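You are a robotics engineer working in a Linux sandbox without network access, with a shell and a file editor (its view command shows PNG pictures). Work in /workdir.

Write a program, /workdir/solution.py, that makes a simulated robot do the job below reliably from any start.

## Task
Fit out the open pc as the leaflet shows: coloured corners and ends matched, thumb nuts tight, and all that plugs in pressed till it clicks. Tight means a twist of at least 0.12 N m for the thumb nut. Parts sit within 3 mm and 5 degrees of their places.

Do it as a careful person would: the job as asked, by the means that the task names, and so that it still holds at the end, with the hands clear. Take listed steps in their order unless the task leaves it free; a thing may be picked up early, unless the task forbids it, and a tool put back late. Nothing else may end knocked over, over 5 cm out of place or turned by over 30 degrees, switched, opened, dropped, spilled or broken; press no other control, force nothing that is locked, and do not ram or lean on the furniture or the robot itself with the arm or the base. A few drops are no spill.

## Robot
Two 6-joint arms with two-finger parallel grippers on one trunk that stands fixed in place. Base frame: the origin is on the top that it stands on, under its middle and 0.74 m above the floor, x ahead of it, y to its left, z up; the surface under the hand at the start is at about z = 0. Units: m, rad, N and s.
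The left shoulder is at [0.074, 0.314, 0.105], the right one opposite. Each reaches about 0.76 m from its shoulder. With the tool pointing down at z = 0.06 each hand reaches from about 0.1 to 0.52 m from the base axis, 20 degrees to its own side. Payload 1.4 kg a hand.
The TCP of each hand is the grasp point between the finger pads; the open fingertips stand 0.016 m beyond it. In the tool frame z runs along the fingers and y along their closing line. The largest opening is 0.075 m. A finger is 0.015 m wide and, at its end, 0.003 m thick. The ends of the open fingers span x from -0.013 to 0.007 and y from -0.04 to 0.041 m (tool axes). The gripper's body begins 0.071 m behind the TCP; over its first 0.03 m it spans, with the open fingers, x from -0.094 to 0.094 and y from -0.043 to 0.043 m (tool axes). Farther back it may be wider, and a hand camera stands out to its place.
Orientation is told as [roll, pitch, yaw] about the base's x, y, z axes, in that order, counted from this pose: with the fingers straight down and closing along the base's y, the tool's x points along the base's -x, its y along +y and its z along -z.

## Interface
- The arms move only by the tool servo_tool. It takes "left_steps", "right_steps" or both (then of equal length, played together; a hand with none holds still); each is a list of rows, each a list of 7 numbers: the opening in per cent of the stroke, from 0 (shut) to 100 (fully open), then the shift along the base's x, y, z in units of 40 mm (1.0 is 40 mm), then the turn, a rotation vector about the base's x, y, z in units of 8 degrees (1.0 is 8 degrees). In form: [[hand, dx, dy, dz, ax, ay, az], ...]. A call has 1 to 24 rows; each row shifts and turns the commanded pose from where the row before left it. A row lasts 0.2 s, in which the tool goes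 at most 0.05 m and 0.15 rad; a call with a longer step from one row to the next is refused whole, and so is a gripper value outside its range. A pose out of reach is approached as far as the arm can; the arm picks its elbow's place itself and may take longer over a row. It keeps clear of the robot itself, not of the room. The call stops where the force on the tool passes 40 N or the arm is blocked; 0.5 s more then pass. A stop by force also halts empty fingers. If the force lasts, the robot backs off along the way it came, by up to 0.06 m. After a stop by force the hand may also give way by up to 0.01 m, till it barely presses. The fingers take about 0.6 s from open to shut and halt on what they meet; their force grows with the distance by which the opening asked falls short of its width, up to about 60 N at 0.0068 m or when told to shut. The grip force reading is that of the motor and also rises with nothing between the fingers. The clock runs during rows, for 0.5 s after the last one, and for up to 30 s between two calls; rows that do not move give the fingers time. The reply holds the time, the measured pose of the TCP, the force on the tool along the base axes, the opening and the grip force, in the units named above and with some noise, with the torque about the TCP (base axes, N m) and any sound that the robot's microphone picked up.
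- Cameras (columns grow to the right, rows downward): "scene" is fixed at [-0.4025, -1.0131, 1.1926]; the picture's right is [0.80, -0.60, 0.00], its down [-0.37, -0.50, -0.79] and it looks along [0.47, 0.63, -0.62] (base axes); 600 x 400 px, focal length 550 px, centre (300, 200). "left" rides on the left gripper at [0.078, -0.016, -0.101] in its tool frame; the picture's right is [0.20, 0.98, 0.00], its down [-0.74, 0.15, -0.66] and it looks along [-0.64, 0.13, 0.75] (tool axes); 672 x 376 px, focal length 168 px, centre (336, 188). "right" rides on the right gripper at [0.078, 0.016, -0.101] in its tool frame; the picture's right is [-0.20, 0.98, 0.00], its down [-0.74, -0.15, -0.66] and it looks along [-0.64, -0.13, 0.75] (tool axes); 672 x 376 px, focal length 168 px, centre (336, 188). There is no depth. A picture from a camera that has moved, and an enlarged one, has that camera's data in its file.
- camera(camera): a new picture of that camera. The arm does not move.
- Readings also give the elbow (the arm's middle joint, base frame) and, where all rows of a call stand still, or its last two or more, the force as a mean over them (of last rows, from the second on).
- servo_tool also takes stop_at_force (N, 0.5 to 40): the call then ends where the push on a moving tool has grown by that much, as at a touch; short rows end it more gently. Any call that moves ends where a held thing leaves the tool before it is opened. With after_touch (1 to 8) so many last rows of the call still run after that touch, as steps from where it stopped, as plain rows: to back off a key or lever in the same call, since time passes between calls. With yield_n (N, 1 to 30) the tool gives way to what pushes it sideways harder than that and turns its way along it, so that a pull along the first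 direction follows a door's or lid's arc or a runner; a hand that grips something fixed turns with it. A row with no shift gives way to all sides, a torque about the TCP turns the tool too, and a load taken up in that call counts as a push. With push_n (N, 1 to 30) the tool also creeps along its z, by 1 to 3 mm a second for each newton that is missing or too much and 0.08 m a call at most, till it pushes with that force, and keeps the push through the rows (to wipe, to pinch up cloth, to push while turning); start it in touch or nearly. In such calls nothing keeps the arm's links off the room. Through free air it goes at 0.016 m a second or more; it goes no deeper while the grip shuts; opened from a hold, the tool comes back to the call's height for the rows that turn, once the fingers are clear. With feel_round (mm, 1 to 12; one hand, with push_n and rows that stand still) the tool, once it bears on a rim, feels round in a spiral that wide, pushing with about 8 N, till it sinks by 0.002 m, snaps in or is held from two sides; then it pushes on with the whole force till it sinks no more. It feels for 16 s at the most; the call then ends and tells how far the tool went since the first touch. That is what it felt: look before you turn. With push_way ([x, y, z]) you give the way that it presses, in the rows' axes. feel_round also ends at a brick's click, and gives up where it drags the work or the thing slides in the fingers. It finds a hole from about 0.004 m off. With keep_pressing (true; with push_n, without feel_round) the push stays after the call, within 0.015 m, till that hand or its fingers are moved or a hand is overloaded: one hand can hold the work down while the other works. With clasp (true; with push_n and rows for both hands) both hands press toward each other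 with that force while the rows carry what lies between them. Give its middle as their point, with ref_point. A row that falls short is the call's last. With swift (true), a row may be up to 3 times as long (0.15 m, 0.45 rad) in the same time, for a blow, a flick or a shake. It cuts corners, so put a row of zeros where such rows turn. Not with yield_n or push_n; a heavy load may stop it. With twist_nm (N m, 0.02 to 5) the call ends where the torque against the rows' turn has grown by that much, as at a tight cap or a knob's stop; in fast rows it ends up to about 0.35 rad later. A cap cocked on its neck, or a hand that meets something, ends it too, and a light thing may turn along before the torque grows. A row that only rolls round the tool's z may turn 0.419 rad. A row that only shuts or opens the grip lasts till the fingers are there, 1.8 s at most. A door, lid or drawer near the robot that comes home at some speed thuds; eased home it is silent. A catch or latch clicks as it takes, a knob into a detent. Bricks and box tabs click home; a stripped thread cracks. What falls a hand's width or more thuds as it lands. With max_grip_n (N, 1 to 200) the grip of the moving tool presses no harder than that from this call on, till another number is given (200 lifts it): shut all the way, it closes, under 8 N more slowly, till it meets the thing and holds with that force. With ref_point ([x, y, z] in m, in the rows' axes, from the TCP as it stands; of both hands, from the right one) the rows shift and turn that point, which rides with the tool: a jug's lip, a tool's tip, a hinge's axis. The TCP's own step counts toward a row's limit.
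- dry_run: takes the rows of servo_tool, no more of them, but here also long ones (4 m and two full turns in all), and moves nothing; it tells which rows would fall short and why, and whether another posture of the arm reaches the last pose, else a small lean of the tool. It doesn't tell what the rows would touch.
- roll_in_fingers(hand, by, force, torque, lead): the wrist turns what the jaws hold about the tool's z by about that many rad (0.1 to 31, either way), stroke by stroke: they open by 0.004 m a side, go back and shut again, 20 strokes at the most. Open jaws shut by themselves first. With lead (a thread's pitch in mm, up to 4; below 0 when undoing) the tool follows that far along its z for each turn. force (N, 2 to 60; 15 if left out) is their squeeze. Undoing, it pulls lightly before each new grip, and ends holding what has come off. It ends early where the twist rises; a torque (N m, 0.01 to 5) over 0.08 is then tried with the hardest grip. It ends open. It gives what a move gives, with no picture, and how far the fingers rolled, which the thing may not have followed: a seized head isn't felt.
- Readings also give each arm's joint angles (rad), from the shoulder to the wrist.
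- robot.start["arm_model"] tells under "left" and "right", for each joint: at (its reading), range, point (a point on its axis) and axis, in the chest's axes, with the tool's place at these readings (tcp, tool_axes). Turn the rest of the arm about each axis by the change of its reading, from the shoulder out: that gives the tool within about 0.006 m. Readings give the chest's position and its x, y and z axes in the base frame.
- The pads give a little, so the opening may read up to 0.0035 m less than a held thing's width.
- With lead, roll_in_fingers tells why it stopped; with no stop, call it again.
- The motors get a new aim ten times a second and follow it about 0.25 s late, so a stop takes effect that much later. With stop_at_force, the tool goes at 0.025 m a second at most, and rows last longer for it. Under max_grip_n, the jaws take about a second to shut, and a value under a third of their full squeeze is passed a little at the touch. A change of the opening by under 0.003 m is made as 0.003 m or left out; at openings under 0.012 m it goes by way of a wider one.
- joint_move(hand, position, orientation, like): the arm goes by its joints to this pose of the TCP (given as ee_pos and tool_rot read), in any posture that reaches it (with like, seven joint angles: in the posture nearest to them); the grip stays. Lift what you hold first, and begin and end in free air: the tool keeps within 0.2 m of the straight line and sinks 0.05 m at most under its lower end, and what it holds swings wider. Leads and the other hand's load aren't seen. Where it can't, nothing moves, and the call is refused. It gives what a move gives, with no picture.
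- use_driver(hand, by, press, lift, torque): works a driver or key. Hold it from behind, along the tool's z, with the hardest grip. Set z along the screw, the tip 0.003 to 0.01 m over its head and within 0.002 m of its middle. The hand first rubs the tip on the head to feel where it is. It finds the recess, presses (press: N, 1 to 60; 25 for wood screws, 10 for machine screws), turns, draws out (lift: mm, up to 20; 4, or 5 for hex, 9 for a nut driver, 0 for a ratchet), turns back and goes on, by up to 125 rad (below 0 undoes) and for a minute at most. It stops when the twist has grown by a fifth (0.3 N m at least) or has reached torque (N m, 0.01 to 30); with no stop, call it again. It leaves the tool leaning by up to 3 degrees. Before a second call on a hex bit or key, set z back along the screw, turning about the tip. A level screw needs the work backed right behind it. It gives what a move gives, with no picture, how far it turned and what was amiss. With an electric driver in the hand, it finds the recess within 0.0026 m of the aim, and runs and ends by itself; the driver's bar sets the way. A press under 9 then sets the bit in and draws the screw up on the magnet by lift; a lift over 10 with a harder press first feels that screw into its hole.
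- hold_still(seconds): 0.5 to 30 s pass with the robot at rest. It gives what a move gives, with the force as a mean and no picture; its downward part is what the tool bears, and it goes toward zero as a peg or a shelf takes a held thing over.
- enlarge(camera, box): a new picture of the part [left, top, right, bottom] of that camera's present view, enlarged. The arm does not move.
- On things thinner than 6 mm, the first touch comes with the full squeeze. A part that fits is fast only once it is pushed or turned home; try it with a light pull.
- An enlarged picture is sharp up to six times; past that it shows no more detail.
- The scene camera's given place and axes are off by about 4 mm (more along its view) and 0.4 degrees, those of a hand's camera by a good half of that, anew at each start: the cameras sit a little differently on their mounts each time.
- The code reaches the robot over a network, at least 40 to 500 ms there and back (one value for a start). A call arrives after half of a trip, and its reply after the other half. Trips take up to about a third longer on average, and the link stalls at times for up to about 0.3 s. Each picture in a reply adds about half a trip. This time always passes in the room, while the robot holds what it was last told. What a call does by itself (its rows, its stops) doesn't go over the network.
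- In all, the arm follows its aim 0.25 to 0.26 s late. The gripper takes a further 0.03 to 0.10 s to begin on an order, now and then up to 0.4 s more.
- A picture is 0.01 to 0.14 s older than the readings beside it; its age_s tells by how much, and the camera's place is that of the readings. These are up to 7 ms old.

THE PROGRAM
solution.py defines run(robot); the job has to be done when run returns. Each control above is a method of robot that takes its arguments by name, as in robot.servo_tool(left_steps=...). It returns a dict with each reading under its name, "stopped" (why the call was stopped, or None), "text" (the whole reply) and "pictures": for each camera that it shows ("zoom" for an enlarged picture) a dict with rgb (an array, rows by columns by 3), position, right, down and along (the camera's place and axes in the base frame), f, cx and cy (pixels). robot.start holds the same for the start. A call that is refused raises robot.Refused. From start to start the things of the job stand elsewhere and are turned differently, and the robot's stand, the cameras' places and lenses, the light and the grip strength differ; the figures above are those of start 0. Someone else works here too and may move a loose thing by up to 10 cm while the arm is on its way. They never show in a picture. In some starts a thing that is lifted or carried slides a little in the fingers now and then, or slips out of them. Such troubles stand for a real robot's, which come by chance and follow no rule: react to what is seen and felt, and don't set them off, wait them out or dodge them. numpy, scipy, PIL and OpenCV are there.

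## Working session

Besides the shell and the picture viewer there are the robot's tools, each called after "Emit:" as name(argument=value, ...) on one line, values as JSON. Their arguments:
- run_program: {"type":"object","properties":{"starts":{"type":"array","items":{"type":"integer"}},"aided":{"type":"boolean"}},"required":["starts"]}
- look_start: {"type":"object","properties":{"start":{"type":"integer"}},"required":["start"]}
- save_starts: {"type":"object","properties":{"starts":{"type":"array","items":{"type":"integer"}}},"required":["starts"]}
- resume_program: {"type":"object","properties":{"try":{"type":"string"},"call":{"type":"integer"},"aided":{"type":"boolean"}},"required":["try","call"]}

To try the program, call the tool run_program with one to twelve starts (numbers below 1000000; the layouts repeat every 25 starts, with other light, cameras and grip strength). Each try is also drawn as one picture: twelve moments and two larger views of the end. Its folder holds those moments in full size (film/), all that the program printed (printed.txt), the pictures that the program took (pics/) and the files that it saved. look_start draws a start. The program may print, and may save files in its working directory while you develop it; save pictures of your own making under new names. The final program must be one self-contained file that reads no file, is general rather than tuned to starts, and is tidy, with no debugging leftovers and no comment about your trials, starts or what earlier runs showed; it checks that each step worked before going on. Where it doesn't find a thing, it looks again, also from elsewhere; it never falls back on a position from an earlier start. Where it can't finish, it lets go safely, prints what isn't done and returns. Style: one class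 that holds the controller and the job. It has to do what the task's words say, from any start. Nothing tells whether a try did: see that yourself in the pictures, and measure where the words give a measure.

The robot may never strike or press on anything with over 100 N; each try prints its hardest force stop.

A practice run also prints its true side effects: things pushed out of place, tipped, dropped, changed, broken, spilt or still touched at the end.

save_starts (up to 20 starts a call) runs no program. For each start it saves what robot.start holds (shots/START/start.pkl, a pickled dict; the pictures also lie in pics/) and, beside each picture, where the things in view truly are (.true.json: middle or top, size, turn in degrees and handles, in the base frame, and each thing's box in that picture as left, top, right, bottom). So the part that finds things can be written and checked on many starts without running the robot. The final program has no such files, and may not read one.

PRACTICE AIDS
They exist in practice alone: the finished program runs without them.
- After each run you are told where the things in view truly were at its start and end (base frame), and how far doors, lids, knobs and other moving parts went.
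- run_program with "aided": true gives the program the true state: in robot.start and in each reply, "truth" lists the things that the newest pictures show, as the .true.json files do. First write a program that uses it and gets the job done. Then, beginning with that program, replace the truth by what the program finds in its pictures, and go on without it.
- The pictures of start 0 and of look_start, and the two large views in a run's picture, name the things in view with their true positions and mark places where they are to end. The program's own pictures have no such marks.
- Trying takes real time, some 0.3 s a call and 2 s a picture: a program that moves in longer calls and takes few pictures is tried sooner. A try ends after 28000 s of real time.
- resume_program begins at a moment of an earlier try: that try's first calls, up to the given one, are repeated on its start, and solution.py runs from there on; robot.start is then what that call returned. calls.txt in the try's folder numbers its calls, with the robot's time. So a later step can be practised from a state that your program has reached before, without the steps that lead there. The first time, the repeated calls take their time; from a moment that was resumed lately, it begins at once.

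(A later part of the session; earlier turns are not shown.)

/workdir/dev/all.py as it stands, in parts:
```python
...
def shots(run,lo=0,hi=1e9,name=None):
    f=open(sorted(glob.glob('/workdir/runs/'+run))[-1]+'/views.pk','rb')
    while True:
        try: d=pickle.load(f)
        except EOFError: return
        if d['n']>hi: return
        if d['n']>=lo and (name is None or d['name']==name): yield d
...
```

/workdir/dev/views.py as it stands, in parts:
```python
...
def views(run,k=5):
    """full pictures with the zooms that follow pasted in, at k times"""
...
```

```bash
cd /workdir && cat exp/dev.py | cut -c1-220; sed -n 1,140p src/d_vision2.py | cut -c1-200
```

```text
# ---- development harness
import pickle as _pk, time as _tm, os as _os, sys as _sys, resource as _rs, glob as _gl, zlib as _zl, traceback as _tb
np.set_printoptions(precision=1, suppress=True, linewidth=200)
class Counter:
    def __init__(s, robot, n=0): s.r=robot; s.n=n; s.start=robot.start; s.Refused=robot.Refused; s.t=0; s.truth={}
    def __getattr__(s, k):
        f=getattr(s.r,k)
        def call(**a):
            s.n+=1
            if s.n>min(CAP): raise Budget('calls')
            r=f(**a); s.t=r.get('time_s',s.t)
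            if r.get('heard') and (r['heard']!='snap' or k!='servo_tool' or 1): print('[%d] HEARD'%s.n,r['heard'])
            if r.get('stopped'): print('[%d] STOPPED'%s.n,r['stopped'])
            if 'truth' in r: s.truth=r['truth']
            return r
        return call
def bare(shapes):
    keep=[(s,s.templates) for s in shapes]
    for s in shapes: s.templates={}
    return keep
def save(a, name):
    if not hasattr(a.robot,'n'): return
    d=dict(a.__dict__); d['robot']=d['levels']=None
    keep=bare(list({id(s):s for s in [a.pc.shape]+[k.shape for k in a.kinds]+[t.shape for t in a.things]}.values()))
    open(f'state_{a.robot.n:04d}_{name}.pkl','wb').write(_zl.compress(_pk.dumps((d, a.robot.n)),1))
    for s,t in keep: s.templates=t
def restore(robot, path):
    raw=open(sorted(_gl.glob(path if path[0]=='/' else '/workdir/runs/'+path))[-1],'rb').read()
    d,n=_pk.loads(raw if raw[0]==0x80 else _zl.decompress(raw)); a=Assembler.__new__(Assembler); a.__dict__=d; a.robot=Counter(robot,n); CUR[0]=a
    a.kinds=part_kinds(); new={k.name:k for k in a.kinds+holder_kinds()}; a.pc.shape=pc_shape(); a.pc.kind=None; a.pc.__dict__.setdefault('astray',False)
    for t in a.things:
        if t.kind: t.kind=tumbled(new[t.kind.name]) if t.kind.leans>1 else new[t.kind.name]; t.shape=t.kind.shape
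        t.__dict__.setdefault('last',None); t.__dict__.setdefault('doubted',[]); t.__dict__.setdefault('misses',0); t.__dict__.setdefault('merit',0.3); t.__dict__.setdefault('seat',None)
    for arm in a.arms: arm.__dict__.setdefault('trim',np.zeros(6)); arm.__dict__.setdefault('droop',np.zeros(6))
    for arm in a.arms:
        if arm.load: arm.load.__dict__.setdefault('refused',False); arm.load.__dict__.setdefault('found',0); arm.load.__dict__.setdefault('drifts',[])
    d.setdefault('clicks',0); d['setbacks']=d.get('setbacks') or []; d.setdefault('attempt',None); d.setdefault('clutter',np.where(a.ground>a.fixtures,a.ground,0)[::2,::2])
    a.chart(); return a
def plot(a, name='map.png'):
    im=relief(a.scene(),a.ground)[...,0]/1e4; im=cv2.applyColorMap(np.uint8(np.clip(np.sqrt(im/.1),0,1)*255),cv2.COLORMAP_TURBO)
    y=int((a.pc.pose[1,3]-MAP_LOW[1])/CELL); cv2.imwrite(name,im[90:460,max(0,y-290):y+290][::-1,::-1])
FORCE_MODE=[None]; LEVEL=1.5; CUR=[None]; LOG=[None]; KEEP=True
def trace(*a,level=1):
    if level<=LEVEL: print('[%d]'%(CUR[0].robot.n if CUR[0] and hasattr(CUR[0].robot,'n') else 0),*a)
AUDIT=[]
def audit(arm,reply):
    if not reply['stopped'] and not any('out of reach' in k for k in reply):
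        e=gap(arm.aim,chain(arm.side,arm.joints).tool); _pk.dump((CUR[0].robot.n,arm.side,unchain(arm.side,arm.aim),arm.joints,arm.force,arm.torque,arm.load and arm.load.part.kind.name),open('raw.pk','ab')); AUDIT.append
        trace('audit',np.array(AUDIT[-1]),level=3)
class Budget(Exception): pass
CAP=[10**9,10**9]
def steps(a,b): return gap(a,b)*np.repeat([1/DEG,1/MM],3)
def name_of(shape):
    a=CUR[0]
    return 'pc' if shape is a.pc.shape else next((t.kind.name if t.kind else 'leaflet' for t in a.things if t.shape is shape),None)
def shot(views,shape,frame,others,name):
    n=CUR[0].robot.n
    for k,view in enumerate(views):
        im=(255*(view.rgb/255.)**0.7).astype(np.uint8)
        for p in outline(view,[(s,inverse(view.pose)@f) for s,f in [(shape,frame)]+view.own+others],1500,4).pixels: im[int(p[1]),int(p[0])]=(255,0,255)
        im=np.ascontiguousarray(im[::-1,::-1,::-1]); cv2.putText(im,'%d %s %s'%(n,name,view.arm.name),(4,16),0,0.6,(0,255,255),1); cv2.imwrite('v%04d_%s%d.jpg'%(n,name,k),im,[1,80])
    if KEEP:
        vs=[dict(rgb=cv2.imencode('.jpg',v.rgb,[1,95])[1],pose=v.pose,tool=v.tool,joints=v.joints,white=v.white,f=v.f,centre=v.centre,size=v.size,arm=v.arm.name) for v in views]
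        arms=[dict(joints=x.joints,play=x.play,width=x.width) for x in CUR[0].arms]
        _pk.dump(dict(n=n,name=name,views=vs,arms=arms,shape=name_of(shape),frame=frame,others=[(name_of(s),f) for s,f in others]),open('views.pk','ab'))
def keep_views(a,views,part):
    name='stockviews.pk' if part is None else 'lookviews_%04d_%d.pk'%(a.robot.n,[t is part for t in a.things].index(True))
    _pk.dump([dict(rgb=cv2.imencode('.jpg',v.rgb,[1,93])[1],pose=v.pose,tool=v.tool,joints=v.joints,white=v.white,f=v.f,centre=v.centre,size=v.size,arm=v.arm.name,own=[f for s,f in v.own]) for v in views],open(name,'wb')
    if part is not None: save(a,'look')
def pick_test(a,name,xy,total):
    parts=[t for t in a.things if t.kind and t.kind.name==name and t.pose is not None]; part=min(parts,key=lambda t:length(t.pose[:2,3]*1e3-xy))
    for t in parts:
        if t is not part: t.kind=Record(**{**vars(t.kind),'name':'spare'})
    CAP[0]=a.robot.n+total; print('== pick',name); k=part.kind
    try: a.persist(lambda: a.advance(k,k.seats[0]) or any(x.load for x in a.arms)); r='held'
    except (Trouble,Budget) as e: r=repr(e)
    CAP[0]=10**9
    return '%s %s at %d/%d; '%(name,r,a.robot.n,len(a.setbacks))
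def job(a, only=None, per=450, total=10**9):
    """All steps not yet done; goes on after a failed one."""
    out=[]; CAP[1]=a.robot.n+total
    for i,k in enumerate(a.kinds):
        for j,seat in enumerate(k.seats):
            there=[t for t in a.things if t.kind and t.kind.name==k.name and t.seat is not None and np.abs(t.seat-seat).max()<.005]
            if (only and (i,j) not in only and i not in only) or (there and (not k.proud or getattr(there[0],'tight',0))): continue
            if a.robot.n>=CAP[1] or any(x.load for x in a.arms): continue
            n=a.robot.n; print('== %d.%d'%(i,j),k.name); CAP[0]=n+per
            try:
                a.persist(a.advance,k,seat); out.append('%d.%d:%d%s'%(i,j,a.robot.n-n,'/%d'%len(a.setbacks) if a.setbacks else ''))
                for t in a.things: t.tight=t.seat is not None
            except Exception as e:
                print('FAILED',k.name,repr(e)); out.append('%d.%d:%s'%(i,j,'CAP' if isinstance(e,Budget) else 'FAIL' if isinstance(e,Trouble) else 'CRASH'))
                if not isinstance(e,(Trouble,Budget)): print(_tb.format_exc()[-1100:])
                CAP[0]=a.robot.n+60; CAP[1]+=60*(a.robot.n>CAP[1]); stop=isinstance(e,Budget) and a.robot.n>CAP[1]-61
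                try: a.let_go()
                except Exception: print(_tb.format_exc()[-600:])
                if stop: CAP[1]=0
            save(a,'after_%d_%d'%(i,j))
    CAP[:]=10**9,10**9
    a.recover()
    print('audit pct 50 90 99', np.percentile(AUDIT,[50,90,99],axis=0).T.ravel())
    return 'RESULT '+' '.join(out)+' calls %d time %.0f cpu %.0f'%(a.robot.n,a.robot.t,_tm.process_time())
def quietly(f):
    old=_sys.stdout; _sys.stdout=open('log.txt','w',1)
    try: r=f()
    except Exception: r=_tb.format_exc()[-900:]; print(r)
    else: print(r)
    _sys.stdout=old; print(r)
def fresh(robot,only=None,**k):
    a=CUR[0]=Assembler(Counter(robot)); a.wake(); a.persist(a.get_ready); plot(a); save(a,'stock')
    print('pc',a.pc.pose[:2,3]*1e3,' '.join('%s %.2f'%(t.kind.name[:4],t.merit) for t in a.things if t.kind))
    return job(a,only,**k)
def which(robot):
    import json
    pos=np.array(robot.start['pictures']['scene']['position'])
    table=json.load(open('/workdir/dev/starts.json'))
    L=min(table,key=lambda k:length(np.array(table[k])-pos))
    return int(L) if length(np.array(table[L])-pos)<2e-4 else None
def known(robot):
    L=which(robot)
    f=sorted(_gl.glob('/workdir/runs/*_start%s/state_*stock.pkl'%L))[-1]
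    a=restore(robot,f); a.robot.n=0; a.start_no=int(L)
    keep=[(arm.given_mount,arm.mount) for arm in a.arms]; a.note(robot.start)
    for arm in a.arms: arm.aim=read_pose(robot.start,arm.name); arm.opening=STROKE
    a.wake()
    for arm,(g,m) in zip(a.arms,keep): arm.given_mount,arm.mount=g,m
    return a


# ---------------------------------------------------------------- finding shapes

PROBES = 40
SEARCH_ORDER = ["red", "blue", "green", "metal", "slate", "black", "yellow"]
DIRECTIONS = np.array([(math.sqrt(1 - z * z) * math.cos(2.4 * k), math.sqrt(1 - z * z) * math.sin(2.4 * k), z)
                       for k, z in enumerate(np.linspace(-0.99, 0.99, 80))])


def pixel_grid(size, step):
    return np.stack(np.meshgrid(*[np.arange(step / 2, n, step) for n in size]), -1)


def template(shape, direction):
    """What a shape shows from one side: points on its faces, just outside it, and on and along its edges."""
    if direction not in shape.templates:
        extent = length(shape.high - shape.low)
        distance = max(0.3, 1.5 * extent)
        camera = pose(axes_from(-DIRECTIONS[direction], [1, 2, 3]), shape.middle + distance * DIRECTIONS[direction])
        view = Record(f=260 * distance / extent, centre=np.full(2, 150.0), size=np.full(2, 300))
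        scene = [(shape, inverse(camera))]
        pixels = pixel_grid(view.size, 5).reshape(-1, 2)
        hit = cast(view, scene, pixels)
        painted = np.nonzero(hit.paint)[0]
        painted = painted[np.argsort(hit.paint[painted], kind="stable")]
        weights = np.cumsum(np.bincount(hit.paint)[hit.paint[painted]] ** -0.55)
        faces = painted[np.searchsorted(weights, (np.arange(PROBES) + 0.5) / PROBES * weights[-1])]
        marks = outline(view, scene, 400, 3.0)
        pick = lambda among: among[np.linspace(0, len(among) - 1, PROBES).astype(int)]
        beyond = cast(view, scene, np.concatenate([marks.pixels + k * marks.across for k in (-3, 3)])).thing < 0
        rim = pick(np.nonzero(beyond)[0])
        rim, outward = rim % len(marks.edge), np.where(rim < len(marks.edge), -1, 1)[:, None]
        edges = np.r_[rim[::2], pick(np.arange(len(marks.edge)))[::2]]
        along = unit(np.diff(shape.ends[marks.edge[edges]], axis=1)[:, 0])
        shape.templates[direction] = (
            np.r_[apply(camera, rays(view, pixels[faces]) * hit.depth[faces, None]),
                  marks.local[rim] + (3 * MM + 0.02 * extent) * outward * marks.across[rim] @ camera[:3, :2].T,
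                  marks.local[edges], marks.local[edges] + MM * along].astype(np.float32),
            np.r_[hit.paint[faces], marks.paints[rim].max(1)])
    return shape.templates[direction]


def sketch(view, step=2):
    """A coarse version of a view: its tones, the run of its edges, and the depth of what is known in it."""
    tone = tones(cv2.GaussianBlur(view.rgb, (0, 0), 0.4 * step).astype(np.float32), view.white)
    dx, dy = (cv2.Sobel(tone, -1, *order, scale=step / 16) for order in ((1, 0), (0, 1)))
    xx, yy, xy = (dx * dx).sum(2), (dy * dy).sum(2), (dx * dy).sum(2)
    field = np.dstack([yy - xx, -2 * xy, xx + yy]) / (xx + yy + 0.04 ** 2)[..., None]
    size = view.size // step
    tone, field = (cv2.resize(image, tuple(size), interpolation=cv2.INTER_AREA) for image in (tone, field))
    spread = cv2.GaussianBlur(field, (0, 0), 1.6)
    layers = np.dstack([tone, spread[..., :2] / (spread[..., 2:] + 0.12), np.full(size[::-1], 9, np.float32)])
    plain = (likeness(tone, PAINT_NAMES.index("table")) > 0.5) & (field[..., 2] < 0.25)
    return Record(pose=view.pose, f=view.f / step, centre=view.centre / step, size=size, plain=plain,
                  odd=~plain, layers=layers.astype(np.float16))


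def cover(view, scene):
    """Enters known things into a sketch's depth, and strikes the pixels that have their colours off the odd ones."""
    pixels = pixel_grid(view.size, 2)
    hit = cast(view, [(shape, inverse(view.pose) @ frame) for shape, frame in scene], pixels.reshape(-1, 2))
    depth = np.minimum(hit.depth, 9).reshape(pixels.shape[:2]).astype(np.float32)
    depth = cv2.resize(depth, tuple(view.size), interpolation=cv2.INTER_NEAREST)
    paints = cv2.resize(np.uint8(hit.paint.reshape(pixels.shape[:2])), tuple(view.size), interpolation=cv2.INTER_NEAREST)
    front = cv2.dilate(np.uint8(depth < view.layers[..., 5]), np.ones((5, 5))) > 0
    for paint in np.unique(hit.paint[hit.thing >= 0]):
        near = view.odd & front & (cv2.dilate(np.uint8((paints == paint) & (depth < 9)), np.ones((5, 5))) > 0)
        view.odd[near] = likeness(view.layers[near].astype(np.float32), paint) < 0.45
    view.layers[..., 5] = np.minimum(view.layers[..., 5], depth)


def read_layers(view, local):
    """A sketch's layers behind points in the camera's axes, their pixels, and whether they show."""
    pixels = local[..., :2] / np.maximum(local[..., 2:], np.float32(1e-3)) * np.float32(view.f) + np.float32(view.centre)
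    column, row = (np.clip(pixels[..., k], 0, view.size[k] - 1).astype(np.int32) for k in (0, 1))
    values = view.layers.reshape(-1, 6).take(row * view.size[0] + column, 0).astype(np.float32)
    inside = (np.abs(pixels[..., 0] - column) < 1) & (np.abs(pixels[..., 1] - row) < 1)
    return values, pixels, inside & (local[..., 2] < values[..., 5] + 0.008) & (local[..., 2] > 0.02)


def unhidden(view, points):
    """The share of these points that lie in a view and behind nothing that its sketch knows."""
    return read_layers(view.sketch, apply(inverse(view.pose), points))[2].mean()


def resemblance(views, shape, frames, most=4):
    """How well the shape at each of these poses matches the best placed sketches, from 0 to 1."""
    middles = apply(frames, shape.middle)
    corners = apply(frames, shape.middle + 0.3 * (shape.high - shape.low) * [[1, 1, 1], [1, -1, 1], [-1, 1, 1], [-1, -1, 1]])
    worth = np.zeros((len(views), len(frames)))
    for k, view in enumerate(views):
        local = apply(inverse(view.pose), corners)
        steep = unit(view.pose[:3, 3] - middles)[:, Z]
        worth[k] = read_layers(view, local)[2].mean(1) * np.minimum(view.f / np.abs(local[:, 0, Z]) / 600, 1) * (0.4 + steep)
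    worth *= worth >= np.sort(worth, 0)[-min(most, len(views))]
    total, weight = np.zeros(len(frames)), np.full(len(frames), 0.15)
    for view, own in zip(views, worth):
        chosen = np.nonzero(own > 0.1)[0]
        if len(chosen) == 0:
            continue
        seen = (inverse(view.pose) @ frames[chosen]).astype(np.float32)
        sides, index = np.unique(((inverse(seen)[:, :3, 3] - shape.middle) @ DIRECTIONS.T).argmax(1), return_inverse=True)
        points, paints = (np.array(column)[index] for column in zip(*[template(shape, side) for side in sides]))
        values, pixels, shows = read_layers(view, apply(seen, points))
        face, rim, edge, ahead = (slice(k * PROBES, (k + 1) * PROBES) for k in range(4))
        like = likeness(values[:, :2 * PROBES], paints)
        dx, dy = np.moveaxis(pixels[:, ahead] - pixels[:, edge], -1, 0)
        run = (values[:, edge, 3] * (dx * dx - dy * dy) + values[:, edge, 4] * 2 * dx * dy) / (dx * dx + dy * dy + 1e-9)
        spill = like[:, rim] * (1 - likeness(np.zeros(3), paints[:, rim]))
        colour, spill, run = ((value * shows[:, part]).sum(1) / (shows[:, part].sum(1) + 2)
                              for value, part in ((like[:, face], face), (spill, rim), (run, edge)))
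        share = own[chosen] * shows.mean(1)
        total[chosen] += share * colour ** 1.5 * (1 - 0.7 * spill) * (0.2 + np.maximum(run, -0.1))
        weight[chosen] += share
    return total / weight


def hints(views, paint, allowed, random, count):
    """Rays through pixels of this paint that nothing known explains and that end at allowed places."""
    eyes, ways = [], []
    for view in views:
        rows, columns = np.nonzero(view.odd)
        like = likeness(view.layers[rows, columns].astype(np.float32), paint) > 0.6
        rows, columns = rows[like], columns[like]
        pixels = np.c_[columns, rows][random.permutation(len(rows))[:3000]] + 0.5
        pixels = pixels[allowed(on_level(view, pixels, 0.02))]
        ways.append(rays(view, pixels) @ view.pose[:3, :3].T)
        eyes.append(np.tile(view.pose[:3, 3], (len(pixels), 1)))
    eyes, ways = np.concatenate(eyes), np.concatenate(ways)
    chosen = random.integers(len(eyes), size=count) if len(eyes) else []
    return eyes[chosen], ways[chosen]


def thin_out(frames, costs, points, count, apart):
    """Indices of the cheapest poses, no two of which put these points in nearly the same places."""
    left, kept = cheapest(costs)[:1500], []
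    ends = apply(frames, points)
    while len(left) and len(kept) < count:
        kept.append(left[0])
```

```bash
cd /workdir && sed -n '/== 2.0/,$p' runs/057_start66/log.txt | grep -v "step z\|plan \|route\|press 8" | head -90 | cut -c1-170
```

```text
== 2.0 thumb nut
[112] inspect thumb nut found 0.71 merit 0.51 [ 0.4 -2.3 -0.1 -0.9  1.7  0.2] at [ 94.8 124.2   6.3] rivals 0.26
[120] load thumb nut views 1 found 0.72 width 15.4 [ 0.1 -0.7 -0.1 -0.4 -0.4  0.7]
[126]    register left found 0.42 [0.  0.1 0.5] [ 1.3  0.6 -0.2]
[127]    register right found 0.65 [-0.1  0.1  0.2] [-1.7  2.2  0.6]
[127] load thumb nut views 2 found 0.41 width 15.4 [-0.   0.4  0.1 -0.1  0.   0. ]
[130]    register left found 0.23 [-1.1 -0.4  0.2] [-17.3   4.5   4.1]
[130]    register left found 0.35 [-0.3  0.3  0.2] [1.2 0.2 0.4]
[131]    register right found 0.63 [-0.1  0.1  0.2] [-1.7  2.4  0.6]
[131] load thumb nut views 2 found 0.36 width 15.4 [ 0.   0.4 -0.1 -0.4  0.1  1.1]
[144] touch aimed [0. 0.] 
[144]   seen [-0.  -0.5  0.1  0.9  0.1  5.3] height 5.4 F [0.  2.2 4.3] in
[145]    register left found 0.34 [-0.5  0.7 -0.2] [-0.5  1.2  0.6]
[145]    register left found 0.36 [-0.5  0.5  0.2] [1.6 0.6 0.3]
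[146]    register right found 0.63 [-0.1  0.1  0.2] [-1.8  2.3  0.5]
[146] load thumb nut views 2 found 0.27 width 15.4 [-0.   0.3  0.  -0.7  0.2  1. ]
[146]   seen [-0.3 -0.  -0.2  0.1 -0.2  5.6] height 5.6 F [0.  2.2 4.3] in
[147] pressed 8 F [-1.3 -1.2  8. ] silent
[151]    register left found 0.42 [-0.   0.1  0.4] [1.4 0.  0.1]
[152]    register right found 0.61 [-0.1  0.1  0.2] [-1.7  2.4  0.1]
[152] seated thumb nut views 2 found 0.39 [-0.1 -0.3 -0.1  0.1  0.3  4.6]
== 2.1 thumb nut
[159] inspect thumb nut found 0.00 merit 0.00 [-128.1   -0.  -126.4  -19.    -0.    19.3] at [183.7 165.5  32.5] rivals 0.98 0.82
Trying again: the thumb nut is not where it was.
[161] anchored [-0.   0.  -0.1  0.   0.2 -0. ] F [-0.3  0.3 -0.3]
[163] anchored [ 0.  -0.   0.1 -0.1 -0.5 -0.6] F [-0.2 -1.7 -1.2]
[178] look_for thumb nut 4 [203.4 283.8   5.4] up [-1.  -0.   0.1] merit 0.45
[184] inspect thumb nut found 0.45 merit 0.31 [-0.3 -0.   0.  -0.1  0.6 -0.8] at [204.4 284.    5.4] rivals 0.09 1.00
[192] load thumb nut views 1 found 0.37 width 15.4 [-0.1 -0.7 -0.2 -2.2 -0.4  1.3]
[198]    register left found 0.39 [-0.1 -0.2 -0.1] [ 3.  -1.4 -2.7]
[198]    register left found 0.61 [ 0.1  0.1 -0. ] [ 2.9 -1.2 -1.1]
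[199]    register right found 0.45 [ 0.3 -0.1  0.3] [0.9 1.  0.9]
[199] load thumb nut views 2 found 0.42 width 15.4 [ 0.3  0.6  0.2 -1.4  0.4  1.5]
[202]    register left found 0.37 [ 0.1 -0.1 -0. ] [ 2.6 -1.3 -0.5]
[202]    register left found 0.57 [0.1 0.1 0. ] [ 2.8 -1.3 -0.9]
[203]    register right found 0.44 [ 0.3 -0.1  0.3] [0.7 1.  1.1]
[203] load thumb nut views 2 found 0.40 width 15.4 [-0.   0.3 -0.1  0.1  0.2 -0.2]
[214] touch aimed [0. 0.] 
[214]   seen [-0.1 -0.7 -0.3  1.6 -0.6  6.2] height 6.3 F [ 2.  -1.2  3.4] in
[215]    register left found 0.39 [-0.1 -0.1 -0.2] [ 2.9 -0.8 -1.6]
[215]    register left found 0.58 [ 0.2  0.1 -0. ] [ 2.7 -0.6  0. ]
[216]    register right found 0.43 [ 0.3 -0.1  0.3] [0.1 1.2 0.8]
[216] load thumb nut views 2 found 0.40 width 15.4 [ 0.4 -1.   0.3  0.1 -0.6  0.2]
[216]   seen [ 0.4  0.4 -0.4  1.7  0.   5. ] height 5.1 F [ 2.  -1.2  3.4] in
[217] pressed 8 F [-0.7  0.7  8.3] silent
[221]    register left found 0.45 [-0.1 -0.2 -0.1] [ 2.9 -1.  -2.8]
[221]    register left found 0.60 [ 0. -0. -0.] [ 2.7 -0.8 -1. ]
[222]    register right found 0.46 [ 0.3 -0.1  0.3] [0.1 1.4 1. ]
[222] seated thumb nut views 2 found 0.22 [ 1.6 27.7 -0.1 11.7  2.3  1.1]
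Trying again: the thumb nut does not sit well.
[224] anchored [ 0.   0.  -0.   0.1  0.   0.1] F [0.3 0.6 0.6]
[227] anchored [-0.  -0.  -0.  -0.   0.1 -0. ] F [-0.2  0.4  0.3]
[233] inspect thumb nut found 0.41 merit 0.30 [ 6.2 55.7 -6.2 -6.8  2.3  1.4] at [453.7 394.2  35.4] rivals 0.03 1.00
[233] shove thumb nut cost 15.3 left tip [456.3 412.9  43. ] tilt 16 [16.4 36.5  0. ]
[238] inspect thumb nut found 0.27 merit 0.18 [ 0.4 -0.7  0.1  0.1  1.6  0.1] at [452.1 394.5  35.5] rivals 0.28 0.71
[246] shoved [ 16.   40.3 -10.8] of [16.4 36.5  0. ] F [-4.1 -0.5 -0.4]
[249] inspect thumb nut found 0.34 merit 0.23 [-13.4   0.8  -5.5  -3.2   6.7 -35.2] at [456.8 400.6  35.4] rivals 0.00 1.00
[249] shove thumb nut cost inf
Trying again: the thumb nut lies where no grip was found for it.
[252] anchored [-0.1  0.  -0.   0.1  0.4 -0.1] F [ 0.5  0.  -0.1]
[255] anchored [0. 0. 0. 0. 0. 0.] F [ 0.1  0.2 -0.9]
[267] look_for thumb nut 4 [458.7 399.1  35.4] up [-1.   0.   0.1] merit 0.20
[273]   closer [458.  398.8  35.4] up [-1.   0.   0.1] merit 0.31
[273] shove thumb nut cost inf
Trying again: the thumb nut lies where no grip was found for it.
[275] anchored [ 0.   0.  -0.   0.2  0.   0.2] F [ 0.1  0.3 -0.5]
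[278] anchored [0. 0. 0. 0. 0. 0.] F [ 0.1 -1.   0.1]
[290] look_for thumb nut 4 [459.2 399.4  35.4] up [-1.   0.   0.1] merit 0.21
[297]   closer [459.  398.9  35.4] up [-1.   0.   0.1] merit 0.29
[297] shove thumb nut cost inf
Trying again: the thumb nut lies where no grip was found for it.
[299] anchored [ 0.1  0.   0.  -0.4 -0.5 -0.2] F [-0.3 -0.8 -0.1]
[302] anchored [ 0.  -0.   0.  -0.1 -0.1  0. ] F [-0.6 -0.5 -0.1]
[315] look_for thumb nut 4 [459.1 397.3  35.4] up [-1.  -0.   0.1] merit 0.10
[322]   closer [458.  398.7  35.4] up [-1.   0.   0.1] merit 0.29
[322] shove thumb nut cost inf
Trying again: the thumb nut lies where no grip was found for it.
[324] anchored [-0.   0.   0.1  0.   0.1 -0. ] F [ 0.1 -0.3 -0.2]
[327] anchored [0. 0. 0. 0. 0. 0.] F [1.1 1.  0.3]
[340] look_for thumb nut 4 [459.5 399.2  35.4] up [-1.   0.   0.1] merit 0.12
[347]   closer [457.9 398.6  35.4] up [-1.   0.   0.1] merit 0.26
[347] shove thumb nut cost inf
Trying again: the thumb nut lies where no grip was found for it.
[349] anchored [-0.1  0.  -0.  -0.1  0.1 -0.1] F [-0.1 -0.4  0.6]
[352] anchored [ 0.   0.   0.   0.1 -0.1 -0. ] F [-0.5 -0.2  0.8]
[365] look_for thumb nut 4 nothing
[383] look_for thumb nut 6 nothing
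[404] look_for thumb nut 6 [  9.2 117.1   5.4] up [-1.  -0.   0.1] merit 0.28
[412]   closer [ 31.4 143.2  46. ] up [ 0. -0. -1.] merit 0.13
[412] look_for thumb nut 6 [185.5 464.9  27.7] up [-0.8  0.  -0.6] merit 0.12
```

```bash
cd /workdir && sed -n 140,215p src/d_vision2.py | cut -c1-200; cat dev/sh.py; sed -n 62,80p src/c_models.py
```

```text
        kept.append(left[0])
        left = left[length(ends[left] - ends[left[0]]).max(1) > apart]
    return np.array(kept, int)


def search(views, kind, allowed, random, tries=6000):
    """Poses at which the sketches may show this kind of thing, with their scores, the best first."""
    shape, frames = kind.shape, []
    for paint in kind.marks:
        eyes, ways = hints(views, PAINT_NAMES.index(paint), allowed, random, tries * max(kind.leans, 1) // len(kind.marks))
        own = skin([s for s in shape.solids if PAINT_NAMES[s.paint] == paint], 4 * MM)
        turn = spin(Z, random.uniform(-math.pi, math.pi, len(eyes))) @ random.choice(kind.rests, len(eyes))
        lean = random.normal(size=(len(eyes), 3)) * random.choice([(0,), (0.12,), (0.05, 0.15, 0.45)][kind.leans], (len(eyes), 1))
        turn = exp_rot(lean) @ turn if len(eyes) else turn
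        floor = (shape.bulk[0].points @ turn[:, Z].T).min(0) - random.choice(kind.heights, len(eyes)) * MM
        marks = np.einsum("nij,nj->ni", turn, random.choice(own, len(eyes)))
        ends = eyes + ways * ((marks[:, Z] - floor - eyes[:, Z]) / np.minimum(ways[:, Z], -1e-3))[:, None]
        frames.append(pose(turn, ends - marks))
    frames = np.concatenate(frames)
    frames = frames[allowed(apply(frames, shape.middle))]
    if len(frames) == 0:
        return frames, np.zeros(0)
    scores = resemblance(views, shape, frames, 3)
    size = length(shape.high - shape.low)
    for keep, brood, sway in ((150, 8, 1), (80, 12, 0.8), (50, 16, 0.6), (30, 20, 0.45), (20, 24, 0.3), (16, 24, 0.2)):
        best = thin_out(frames, -scores, [shape.low, shape.high], keep, 0.008 + 0.2 * size * sway)
        parents = np.repeat(frames[best], brood, 0)
        steps = random.normal(size=(len(parents), 6)) * sway * (random.random((len(parents), 6)) < 0.6)
        turn = exp_rot(steps[:, :3] * [0.15 * kind.leans, 0.15 * kind.leans, 0.2]) @ parents[:, :3, :3]
        middles = apply(parents, shape.middle) + steps[:, 3:] * (0.003 + 0.04 * size) * [1, 1, 0.5]
        young = pose(turn, middles - turn @ shape.middle)
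        young[:, Z, 3] -= apply(young, shape.bulk[0].points)[..., Z].min(1) - np.clip(
            apply(young, shape.bulk[0].points)[..., Z].min(1), -2 * MM, (max(kind.heights) + 2) * MM)
        frames = np.r_[frames[best], young[allowed(middles)]]
        scores = resemblance(views, shape, frames)
    best = thin_out(frames, -scores, [shape.low, shape.high], 30, 0.008)
    return frames[best], scores[best]


def about(frame, spread):
    """The covariance of a step in a frame's own axes, from that of a step of its parent."""
    back = frame[:3, :3].T
    carry = np.block([[back, np.zeros((3, 3))], [-back @ np.cross(np.eye(3), frame[:3, 3]), back]])
    return carry @ spread @ carry.T


def resting(frame, point, degrees, millimetres):
    """The covariance of a step in a frame's own axes, from spreads in the room's axes at a point of it."""
    return about(pose(frame[:3, :3], -frame[:3, :3] @ point), doubt(degrees, millimetres))


def turned(frame, point, angle):
    """The frame turned about the upright line through one of its points."""
    pivot = pose(position=apply(frame, point))
    return pivot @ pose(spin(Z, angle)) @ inverse(pivot) @ frame


def mistakable(kind, frame):
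    """The poses for which this one is easily taken: the same thing turned round, or after a fall turned over."""
    shape = kind.shape
    if kind.leans > 1 and not kind.round:
        sides = [np.delete(shape.high - shape.low, axis) for axis in (X, Y, Z)]
        turns = [spin(axis, k * math.pi / 2) for axis in (X, Y, Z) for k in (1, 2, 3)
                 if k == 2 or sides[axis].max() < 1.4 * sides[axis].min()]
        return [frame @ pose(turn, shape.middle - turn @ shape.middle) for turn in turns]
    marked = np.concatenate([s.points for s in shape.solids if PAINT_NAMES[s.paint] == kind.marks[0]])
    pivots = [shape.middle] + [(marked.min(0) + marked.max(0)) / 2] * int(shape.high[X] > 0.06)
    return [turned(frame, pivot, k * math.pi / 2) for pivot in pivots for k in kind.doubles]


def weigh(views, kind, guess, others, millimetres=4):
    """Fits a thing to each of the views that show it best; gives the mean pose and how well it fits."""
    shape = kind.shape
    middle = apply(guess, shape.middle)
    points = apply(guess, shape.skin[::len(shape.skin) // 24 + 1])
    worth = [unhidden(view, points) ** 2 * min(1.5, view.f / length(middle - view.pose[:3, 3]) / 1000) for view in views]
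import sys,glob,cv2,numpy as np
run=sorted(glob.glob('/workdir/runs/'+sys.argv[1]))[-1]; fs=sorted(glob.glob(run+'/v*.jpg'))
if len(sys.argv)>2:
    sel=[]
    for a in sys.argv[2:]:
        if '-' in a: lo,hi=map(int,a.split('-')); sel+=[f for f in fs if lo<=int(f.split('/v')[-1][:4])<=hi]
        elif a.isdigit(): sel+=[f for f in fs if int(f.split('/v')[-1][:4])==int(a)]
        else: sel+=[f for f in fs if a in f.split('/')[-1]]
    fs=sel
ims=[cv2.imread(f) for f in fs[:12]]; c=1 if len(ims)==1 else 2 if len(ims)<=6 else 3
while len(ims)%c: ims.append(0*ims[0])
im=np.vstack([np.hstack(ims[i:i+c]) for i in range(0,len(ims),c)])
if c==3: im=cv2.resize(im,None,fx=.75,fy=.75,interpolation=cv2.INTER_AREA)
cv2.imwrite('/tmp/b.png',im); print(len(fs))
def leaflet_shape():
    """A leaflet leaning back, from the middle of its foot."""
    return body([hull("paper", [(x + k, y, z) for x, z in ((0, 0), (157, 271)) for y in (-211, 211) for k in (0, 2)])])


# The parts, each turned as it sits in the PC, with its origin under the middle of what plugs in.

def processor_shape():
    return body(box("green", (-18.8, 18.8), (-18.8, 18.8), (0, 2)) + box("metal", (-17.4, 17.4), (-17.4, 17.4), (2, 4.7))
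                + prism("yellow", [(-16.6, 16.6), (-3.4, 16.6), (-16.6, 3.4)], (4.7, 4.8)))


def large_sink_shape():
    solids = box("metal", (-17, 17), (-17, 17), (0, 2.7)) + box("metal", (-45, 45), (-45, 45), (2.7, 5.7))
    for k in range(14):
        solids += box("metal", (-28, 28), span(-27 + 54 * k / 13, 1), (5.7, 27.6))
    for i, j in SIGNS:
        solids += rod("any", 37.5 * i, 37.5 * j, [(5.7, 3.6), (5.8, 3.6)])
        solids += rod("black", 22.5 * i, 22.5 * j, [(27.6, 2), (32, 2), (34.8, 0.7)], 12)
```

```bash
cd /workdir && python3 dev/sh.py 057_start66 v0192_load v0199_load v0216_load v0222_seated
```

```text
7
```

View /tmp/b.png

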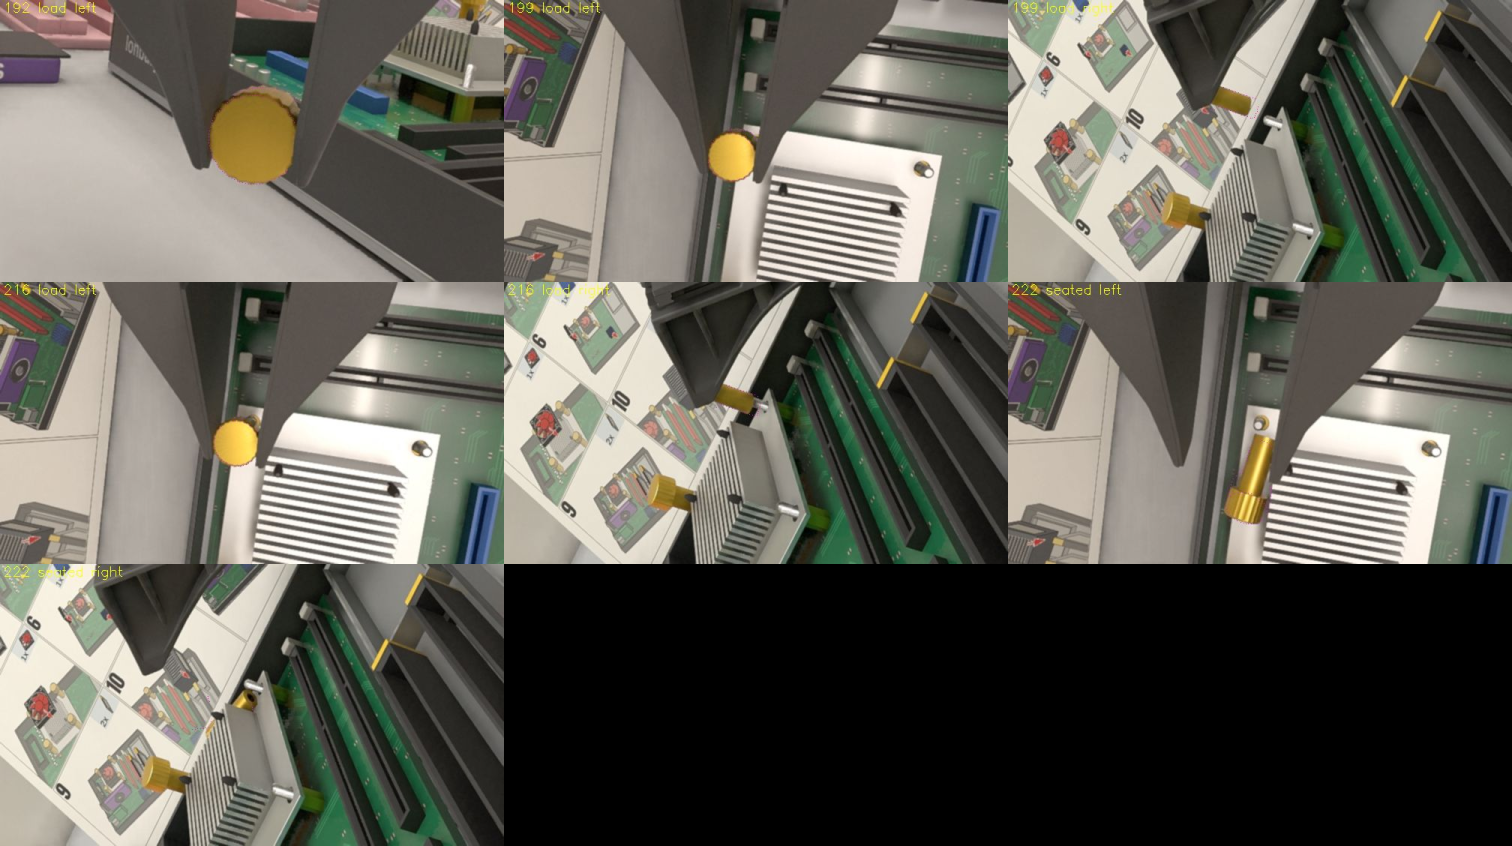

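```bash
cd /workdir && grep -l "views.pk" dev/*.py /tmp/*.py 2>/dev/null; grep -n "def prepare" -A22 src/*.py | cut -c1-200; grep -n "def look_at" -A32 src/*.py | cut -d- -f3- | cut -c1-200; grep -n "def home_in" -A26 src/d_vision2.py | cut -c1-200; grep -n "def move_view" -A8 src/*.py | cut -c1-200; cat dev/all.py; ls -d runs/04[2-7]_* runs/05[5-7]_* | cut -d/ -f2 | cut -d_ -f1 | uniq -c
```

```text
dev/all.py
dev/st.py
/tmp/all.py
/tmp/q2.py
/tmp/t4.py
/tmp/t5.py
src/i_find.py:20:    def prepare(self, views, without=()):
src/i_find.py-21-        """Gives each view a sketch in which the known things are entered."""
src/i_find.py-22-        for view in views:
src/i_find.py-23-            view.sketch = sketch(view)
src/i_find.py-24-            cover(view.sketch, view.own + self.scene(without) + [(fixtures_shape(), np.eye(4))])
src/i_find.py-25-        return views
src/i_find.py-26-
src/i_find.py-27-    def find_leaflets(self, views):
src/i_find.py-28-        """Finds the leaflet behind the PC and its neighbour; where one can't be made out, a wider berth is kept."""
src/i_find.py-29-        shape = leaflet_shape()
src/i_find.py-30-        for beside in (0, -0.665):
src/i_find.py-31-            guess = self.pc.pose @ pose(position=[0.17, beside, 0])
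src/i_find.py-32-            foot = apply(guess, [[x, y, 1.7 * x] for x in (0, 0.04) for y in np.linspace(-0.25 - beside / 2, 0.25, 5)])
src/i_find.py-33-            best = sorted(views, key=lambda view: -shown(view, foot))[:8]
src/i_find.py-34-            seen = max((fit(best, shape, guess @ pose(position=[x, y, 0]), doubt([0.2, 0.5, 1.2], [7, 9, 0.3]),
src/i_find.py-35-                            self.scene(), 3, 60) for x in np.linspace(-0.03, 0.03, 4) for y in np.linspace(-0.04, 0.04, 5)),
src/i_find.py-36-                       key=lambda result: result.found)
src/i_find.py-37-            self.things.append(Record(kind=None, shape=shape, seat=None,
src/i_find.py-38-                                      pose=seen.pose if seen.found > 0.25 else guess @ pose(position=[-0.035, 0, 0])))
src/i_find.py-39-
src/i_find.py-40-    def take_stock(self, first_views):
src/i_find.py-41-        """Looks over the work area and enters the parts, their holders and whatever else stands there."""
src/i_find.py-42-        for view in first_views:
src/g_robot.py:306:    def look_at(self, arm, points, spare=0.0):
        """A picture from this hand that holds these points, with some m to spare around them."""
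        lens = arm.lens
        local = apply(inverse(self.tool(arm) @ arm.mount), points)
        pixels = np.clip(project(lens, local), 0, lens.size)
        extent = np.ptp(pixels, axis=0) + 2 * spare * lens.f / np.median(local[:, Z])
        return self.picture(arm, (pixels.min(0) + pixels.max(0)) / 2, (lens.size / np.maximum(extent, 1)).min())

    def viewpoints(self, arm, targets, distances, lowest=0.35):
        """Joint angles, spread at random, from which the hand's camera sees a target past its fingers."""
        count = len(targets)
        draw = lambda low, high: self.random.uniform(low, high, count)
        heading, rise = draw(-math.pi, math.pi), np.arcsin(draw(lowest, 1))
        ray = -np.stack([np.cos(rise) * np.cos(heading), np.cos(rise) * np.sin(heading), np.sin(rise)], -1)
        in_camera = axes_from([0, -0.55, 1], [0, 1, 0])
        turn = axes_from(ray, self.random.normal(size=(count, 3))) @ in_camera.T
        joints = self.solve(arm, pose(turn, targets - ray * draw(*distances)[:, None]) @ inverse(arm.mount))
        return joints[(self.reach(arm, joints) > 0.08) & (np.abs(joints[:, 4] - math.pi / 2) < 0.8)]
313:def home_in(views, shape, guess, spread, others, random, enough=0.45, wide=None, clearly=1.1):
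314-    """Fits a shape to the views; where its edges are not found at once, searches widely for a clearly better pose."""
315-    fits = [fit(views, shape, guess, spread, others, 5)]
316-    if fits[0].found >= enough:
317-        return fits[0]
318-    coarse, spread = [sketch(view, 4) for view in views], spread if wide is None else wide
319-    for view, own in zip(views, coarse):
320-        cover(own, view.own + others)
321-    fits += [fit(views, shape, frame, spread / 9, others, 5) for frame in hunt(coarse, shape, guess, spread, random)]
322-    looks = resemblance(coarse, shape, np.array([seen.pose for seen in fits]))
323-    merits = np.sqrt(np.maximum(looks, 0) + 0.02) * [seen.found for seen in fits]
324-    merits[0] *= clearly
325-    return fits[merits.argmax()]
326-
327-
328-def move_view(view, shift):
329-    view.pose, view.tool = shift @ view.pose, shift @ view.tool
330-    view.own = [(view.own[0][0], view.tool)] + view.own[1:]
331-
332-
333-def register(view, shape, frame, point, others, random):
334-    """The shift of a view's camera by which a known shape shows at its pose, most truly near a point, and its worth."""
335-    spread = resting(frame, apply(inverse(frame), point), [0.4, 0.4, 0.8], [3, 3, 2])
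336-    seen = home_in([view], shape, frame, spread, others, random, 0.4, 2.25 * spread)
337-    shift = frame @ inverse(seen.pose)
338-    offset = apply(shift, point) - point
339-    trace('   register', view.arm.name, 'found %.2f' % seen.found, log_rot(shift[:3, :3]) / DEG, offset / MM, level=1.5)  #dbg
src/d_vision2.py:328:def move_view(view, shift):
src/d_vision2.py-329-    view.pose, view.tool = shift @ view.pose, shift @ view.tool
src/d_vision2.py-330-    view.own = [(view.own[0][0], view.tool)] + view.own[1:]
src/d_vision2.py-331-
src/d_vision2.py-332-
src/d_vision2.py-333-def register(view, shape, frame, point, others, random):
src/d_vision2.py-334-    """The shift of a view's camera by which a known shape shows at its pose, most truly near a point, and its worth."""
src/d_vision2.py-335-    spread = resting(frame, apply(inverse(frame), point), [0.4, 0.4, 0.8], [3, 3, 2])
src/d_vision2.py-336-    seen = home_in([view], shape, frame, spread, others, random, 0.4, 2.25 * spread)
import glob,sys,pickle,json,os,time
exec(compile(''.join(open(f).read() for f in sorted(glob.glob(os.environ.get('SRC','/workdir/src')+'/*.py')))+open('/workdir/exp/dev.py').read(),'/tmp/all.py','exec'))
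open('/tmp/all.py','w').write(''.join(open(f).read() for f in sorted(glob.glob(os.environ.get('SRC','/workdir/src')+'/*.py')))+open('/workdir/exp/dev.py').read())
class Dummy: start=None; Refused=Exception
def load(pattern): return restore(Dummy(),sorted(glob.glob('/workdir/runs/'+pattern))[-1])
def draw(view,scene,most=3000,im=None,gamma=0.7,spacing=3,col=(255,0,255)):
    im=(255*(view.rgb/255.)**gamma).astype(np.uint8) if im is None else im
    for p in outline(view,[(s,inverse(view.pose)@f) for s,f in scene],most,spacing).pixels: im[int(p[1]),int(p[0])]=col
    return im
def grid(ims,cols=3,name='/tmp/b.png',sc=1):
    ims=list(ims)
    while len(ims)%cols: ims.append(0*ims[0])
    im=np.vstack([np.hstack(ims[i:i+cols]) for i in range(0,len(ims),cols)])
    cv2.imwrite(name,(im if sc==1 else cv2.resize(im,None,fx=sc,fy=sc,interpolation=cv2.INTER_AREA))[...,::-1])
def truth(start):
    T=[]
    for f in glob.glob(f'/workdir/shots/{start%25}/pics/*.true.json'):
        T+=[t for t in json.load(open(f))['things'] if not any(u['name']==t['name'] and u['centre']==t['centre'] for u in T)]
    return T
def check(a,start):
    T=truth(start); out=[]; P=[t for t in a.things if t.kind and t.pose is not None]
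    A=[];B=[]
    for t in P:
        c=[u['centre'] for u in T if u['name'].endswith(t.kind.name)]; m=apply(t.pose,t.shape.middle)
        if c and length(np.array(c)-m).min()<.05: A.append(m); B.append(c[length(np.array(c)-m).argmin()])
    A=np.array(A);B=np.array(B); s=least_squares(lambda x:(apply(pose(spin(Z,x[0]),[x[1],x[2],0]),A)-B).ravel(),[0,0,0],loss='soft_l1',f_scale=.003).x; W=pose(spin(Z,s[0]),[s[1],s[2],0])
    for t in a.things:
        if not t.kind: out.append('leaf%s'%np.round((inverse(a.pc.pose)@t.pose)[:2,3]*1e3)); continue
        if t.pose is None: out.append(t.kind.name[:4]+' NONE'); continue
        c=[u['centre'] for u in T if u['name'].endswith(t.kind.name)]; m=apply(W@t.pose,t.shape.middle); e=length(np.array(c)-m).min()*1e3 if c else 999
        if 'holder' in t.kind.name: out.append('%s %d'%(t.kind.name[:4],math.atan2(t.pose[1,0],t.pose[0,0])/DEG)); continue
        if e>7 or t.seen.merit<.15: out.append('%s %.2f %s'%(t.kind.name[:4],t.seen.merit,'%.0f'%e if e<30 else np.round(m*1e3)))
    print(start,' | '.join(out))
def shots(run,lo=0,hi=1e9,name=None):
    f=open(sorted(glob.glob('/workdir/runs/'+run))[-1]+'/views.pk','rb')
    while True:
        try: d=pickle.load(f)
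        except EOFError: return
        if d['n']>hi: return
        if d['n']>=lo and (name is None or d['name']==name): yield d
_ST={}
def unshot(run,d):
    """views, shape name, frame and others of a kept shot"""
    if run not in _ST: _ST[run]=load(run+'/state_*stock.pkl')
    a=CUR[0]=_ST[run]
    for arm,s in zip(a.arms,d['arms']): arm.__dict__.update(s)
    S={'pc':a.pc.shape,'leaflet':leaflet_shape(),**{k.name:k.shape for k in a.kinds+_HK}}
    V=[]
    for v in d['views']:
        v=Record(**v); v.arm=a.arms[v.arm=='right']; v.rgb=cv2.imdecode(v.rgb,1); v.own=a.robot_scene(v.arm,v.tool); V.append(v)
    if len(V)>1: V[1].own[1]=(V[1].own[1][0],V[0].tool)
    return V,[(S[n],f) for n,f in d['others'] if n in S]
_HK=holder_kinds()
     12 042
     12 043
      5 044
      9 045
     12 046
     12 047
      1 055
     12 056
     12 057
```

```bash
cd /workdir && cat > /tmp/g0.py <<'EOF'
exec(open('/workdir/dev/all.py').read())
import re
out=[]
for run in sorted(os.path.basename(p) for pat in ('046','047','056','057') for p in glob.glob('/workdir/runs/%s_*'%pat)):
    if not os.path.exists(f'/workdir/runs/{run}/views.pk'): continue
    log=open(f'/workdir/runs/{run}/log.txt').read()
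    for d in shots(run):
        if d['shape']=='thumb nut' and d['name'] in('load','seated','shown'):
            d['run']=run; d['seen']=re.findall(r'\[%d\]   seen.*'%d['n'],log); out.append(d)
pickle.dump(out,open('/tmp/nuts.pk','wb')); print(len(out))
EOF
time python3 /tmp/g0.py; ls -la /tmp/nuts.pk; grep -n "yellow" src/b_solids.py src/a_head.py | cut -c1-200; grep -n "def robot_scene" -A10 src/g_robot.py | cut -c1-200
```

```text
1526
-rw-r--r-- 1 agent agent 178205581 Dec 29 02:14 /tmp/nuts.pk
src/b_solids.py:18:    "yellow": (-0.4, 0.24, -1.2, 0.6, 0.38),
299:    def robot_scene(self, arm, tool):
300-        """What a hand's camera may see of the robot: its own fingers and upper arm, and the other arm."""
301-        other = self.other(arm)
302-        theirs = self.links(other, other.joints + other.play)
303-        return ([(fingers_shape(round(arm.width, 4)), tool), (hand_shape(other.side, round(other.width, 4)), theirs.tool)]
304-                + arm_scene(self.links(arm, arm.joints))[:1] + arm_scene(theirs))
305-
306-    def look_at(self, arm, points, spare=0.0):
307-        """A picture from this hand that holds these points, with some m to spare around them."""
308-        lens = arm.lens
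309-        local = apply(inverse(self.tool(arm) @ arm.mount), points)
real	0m3.383s
user	0m1.813s
sys	0m1.229s
```

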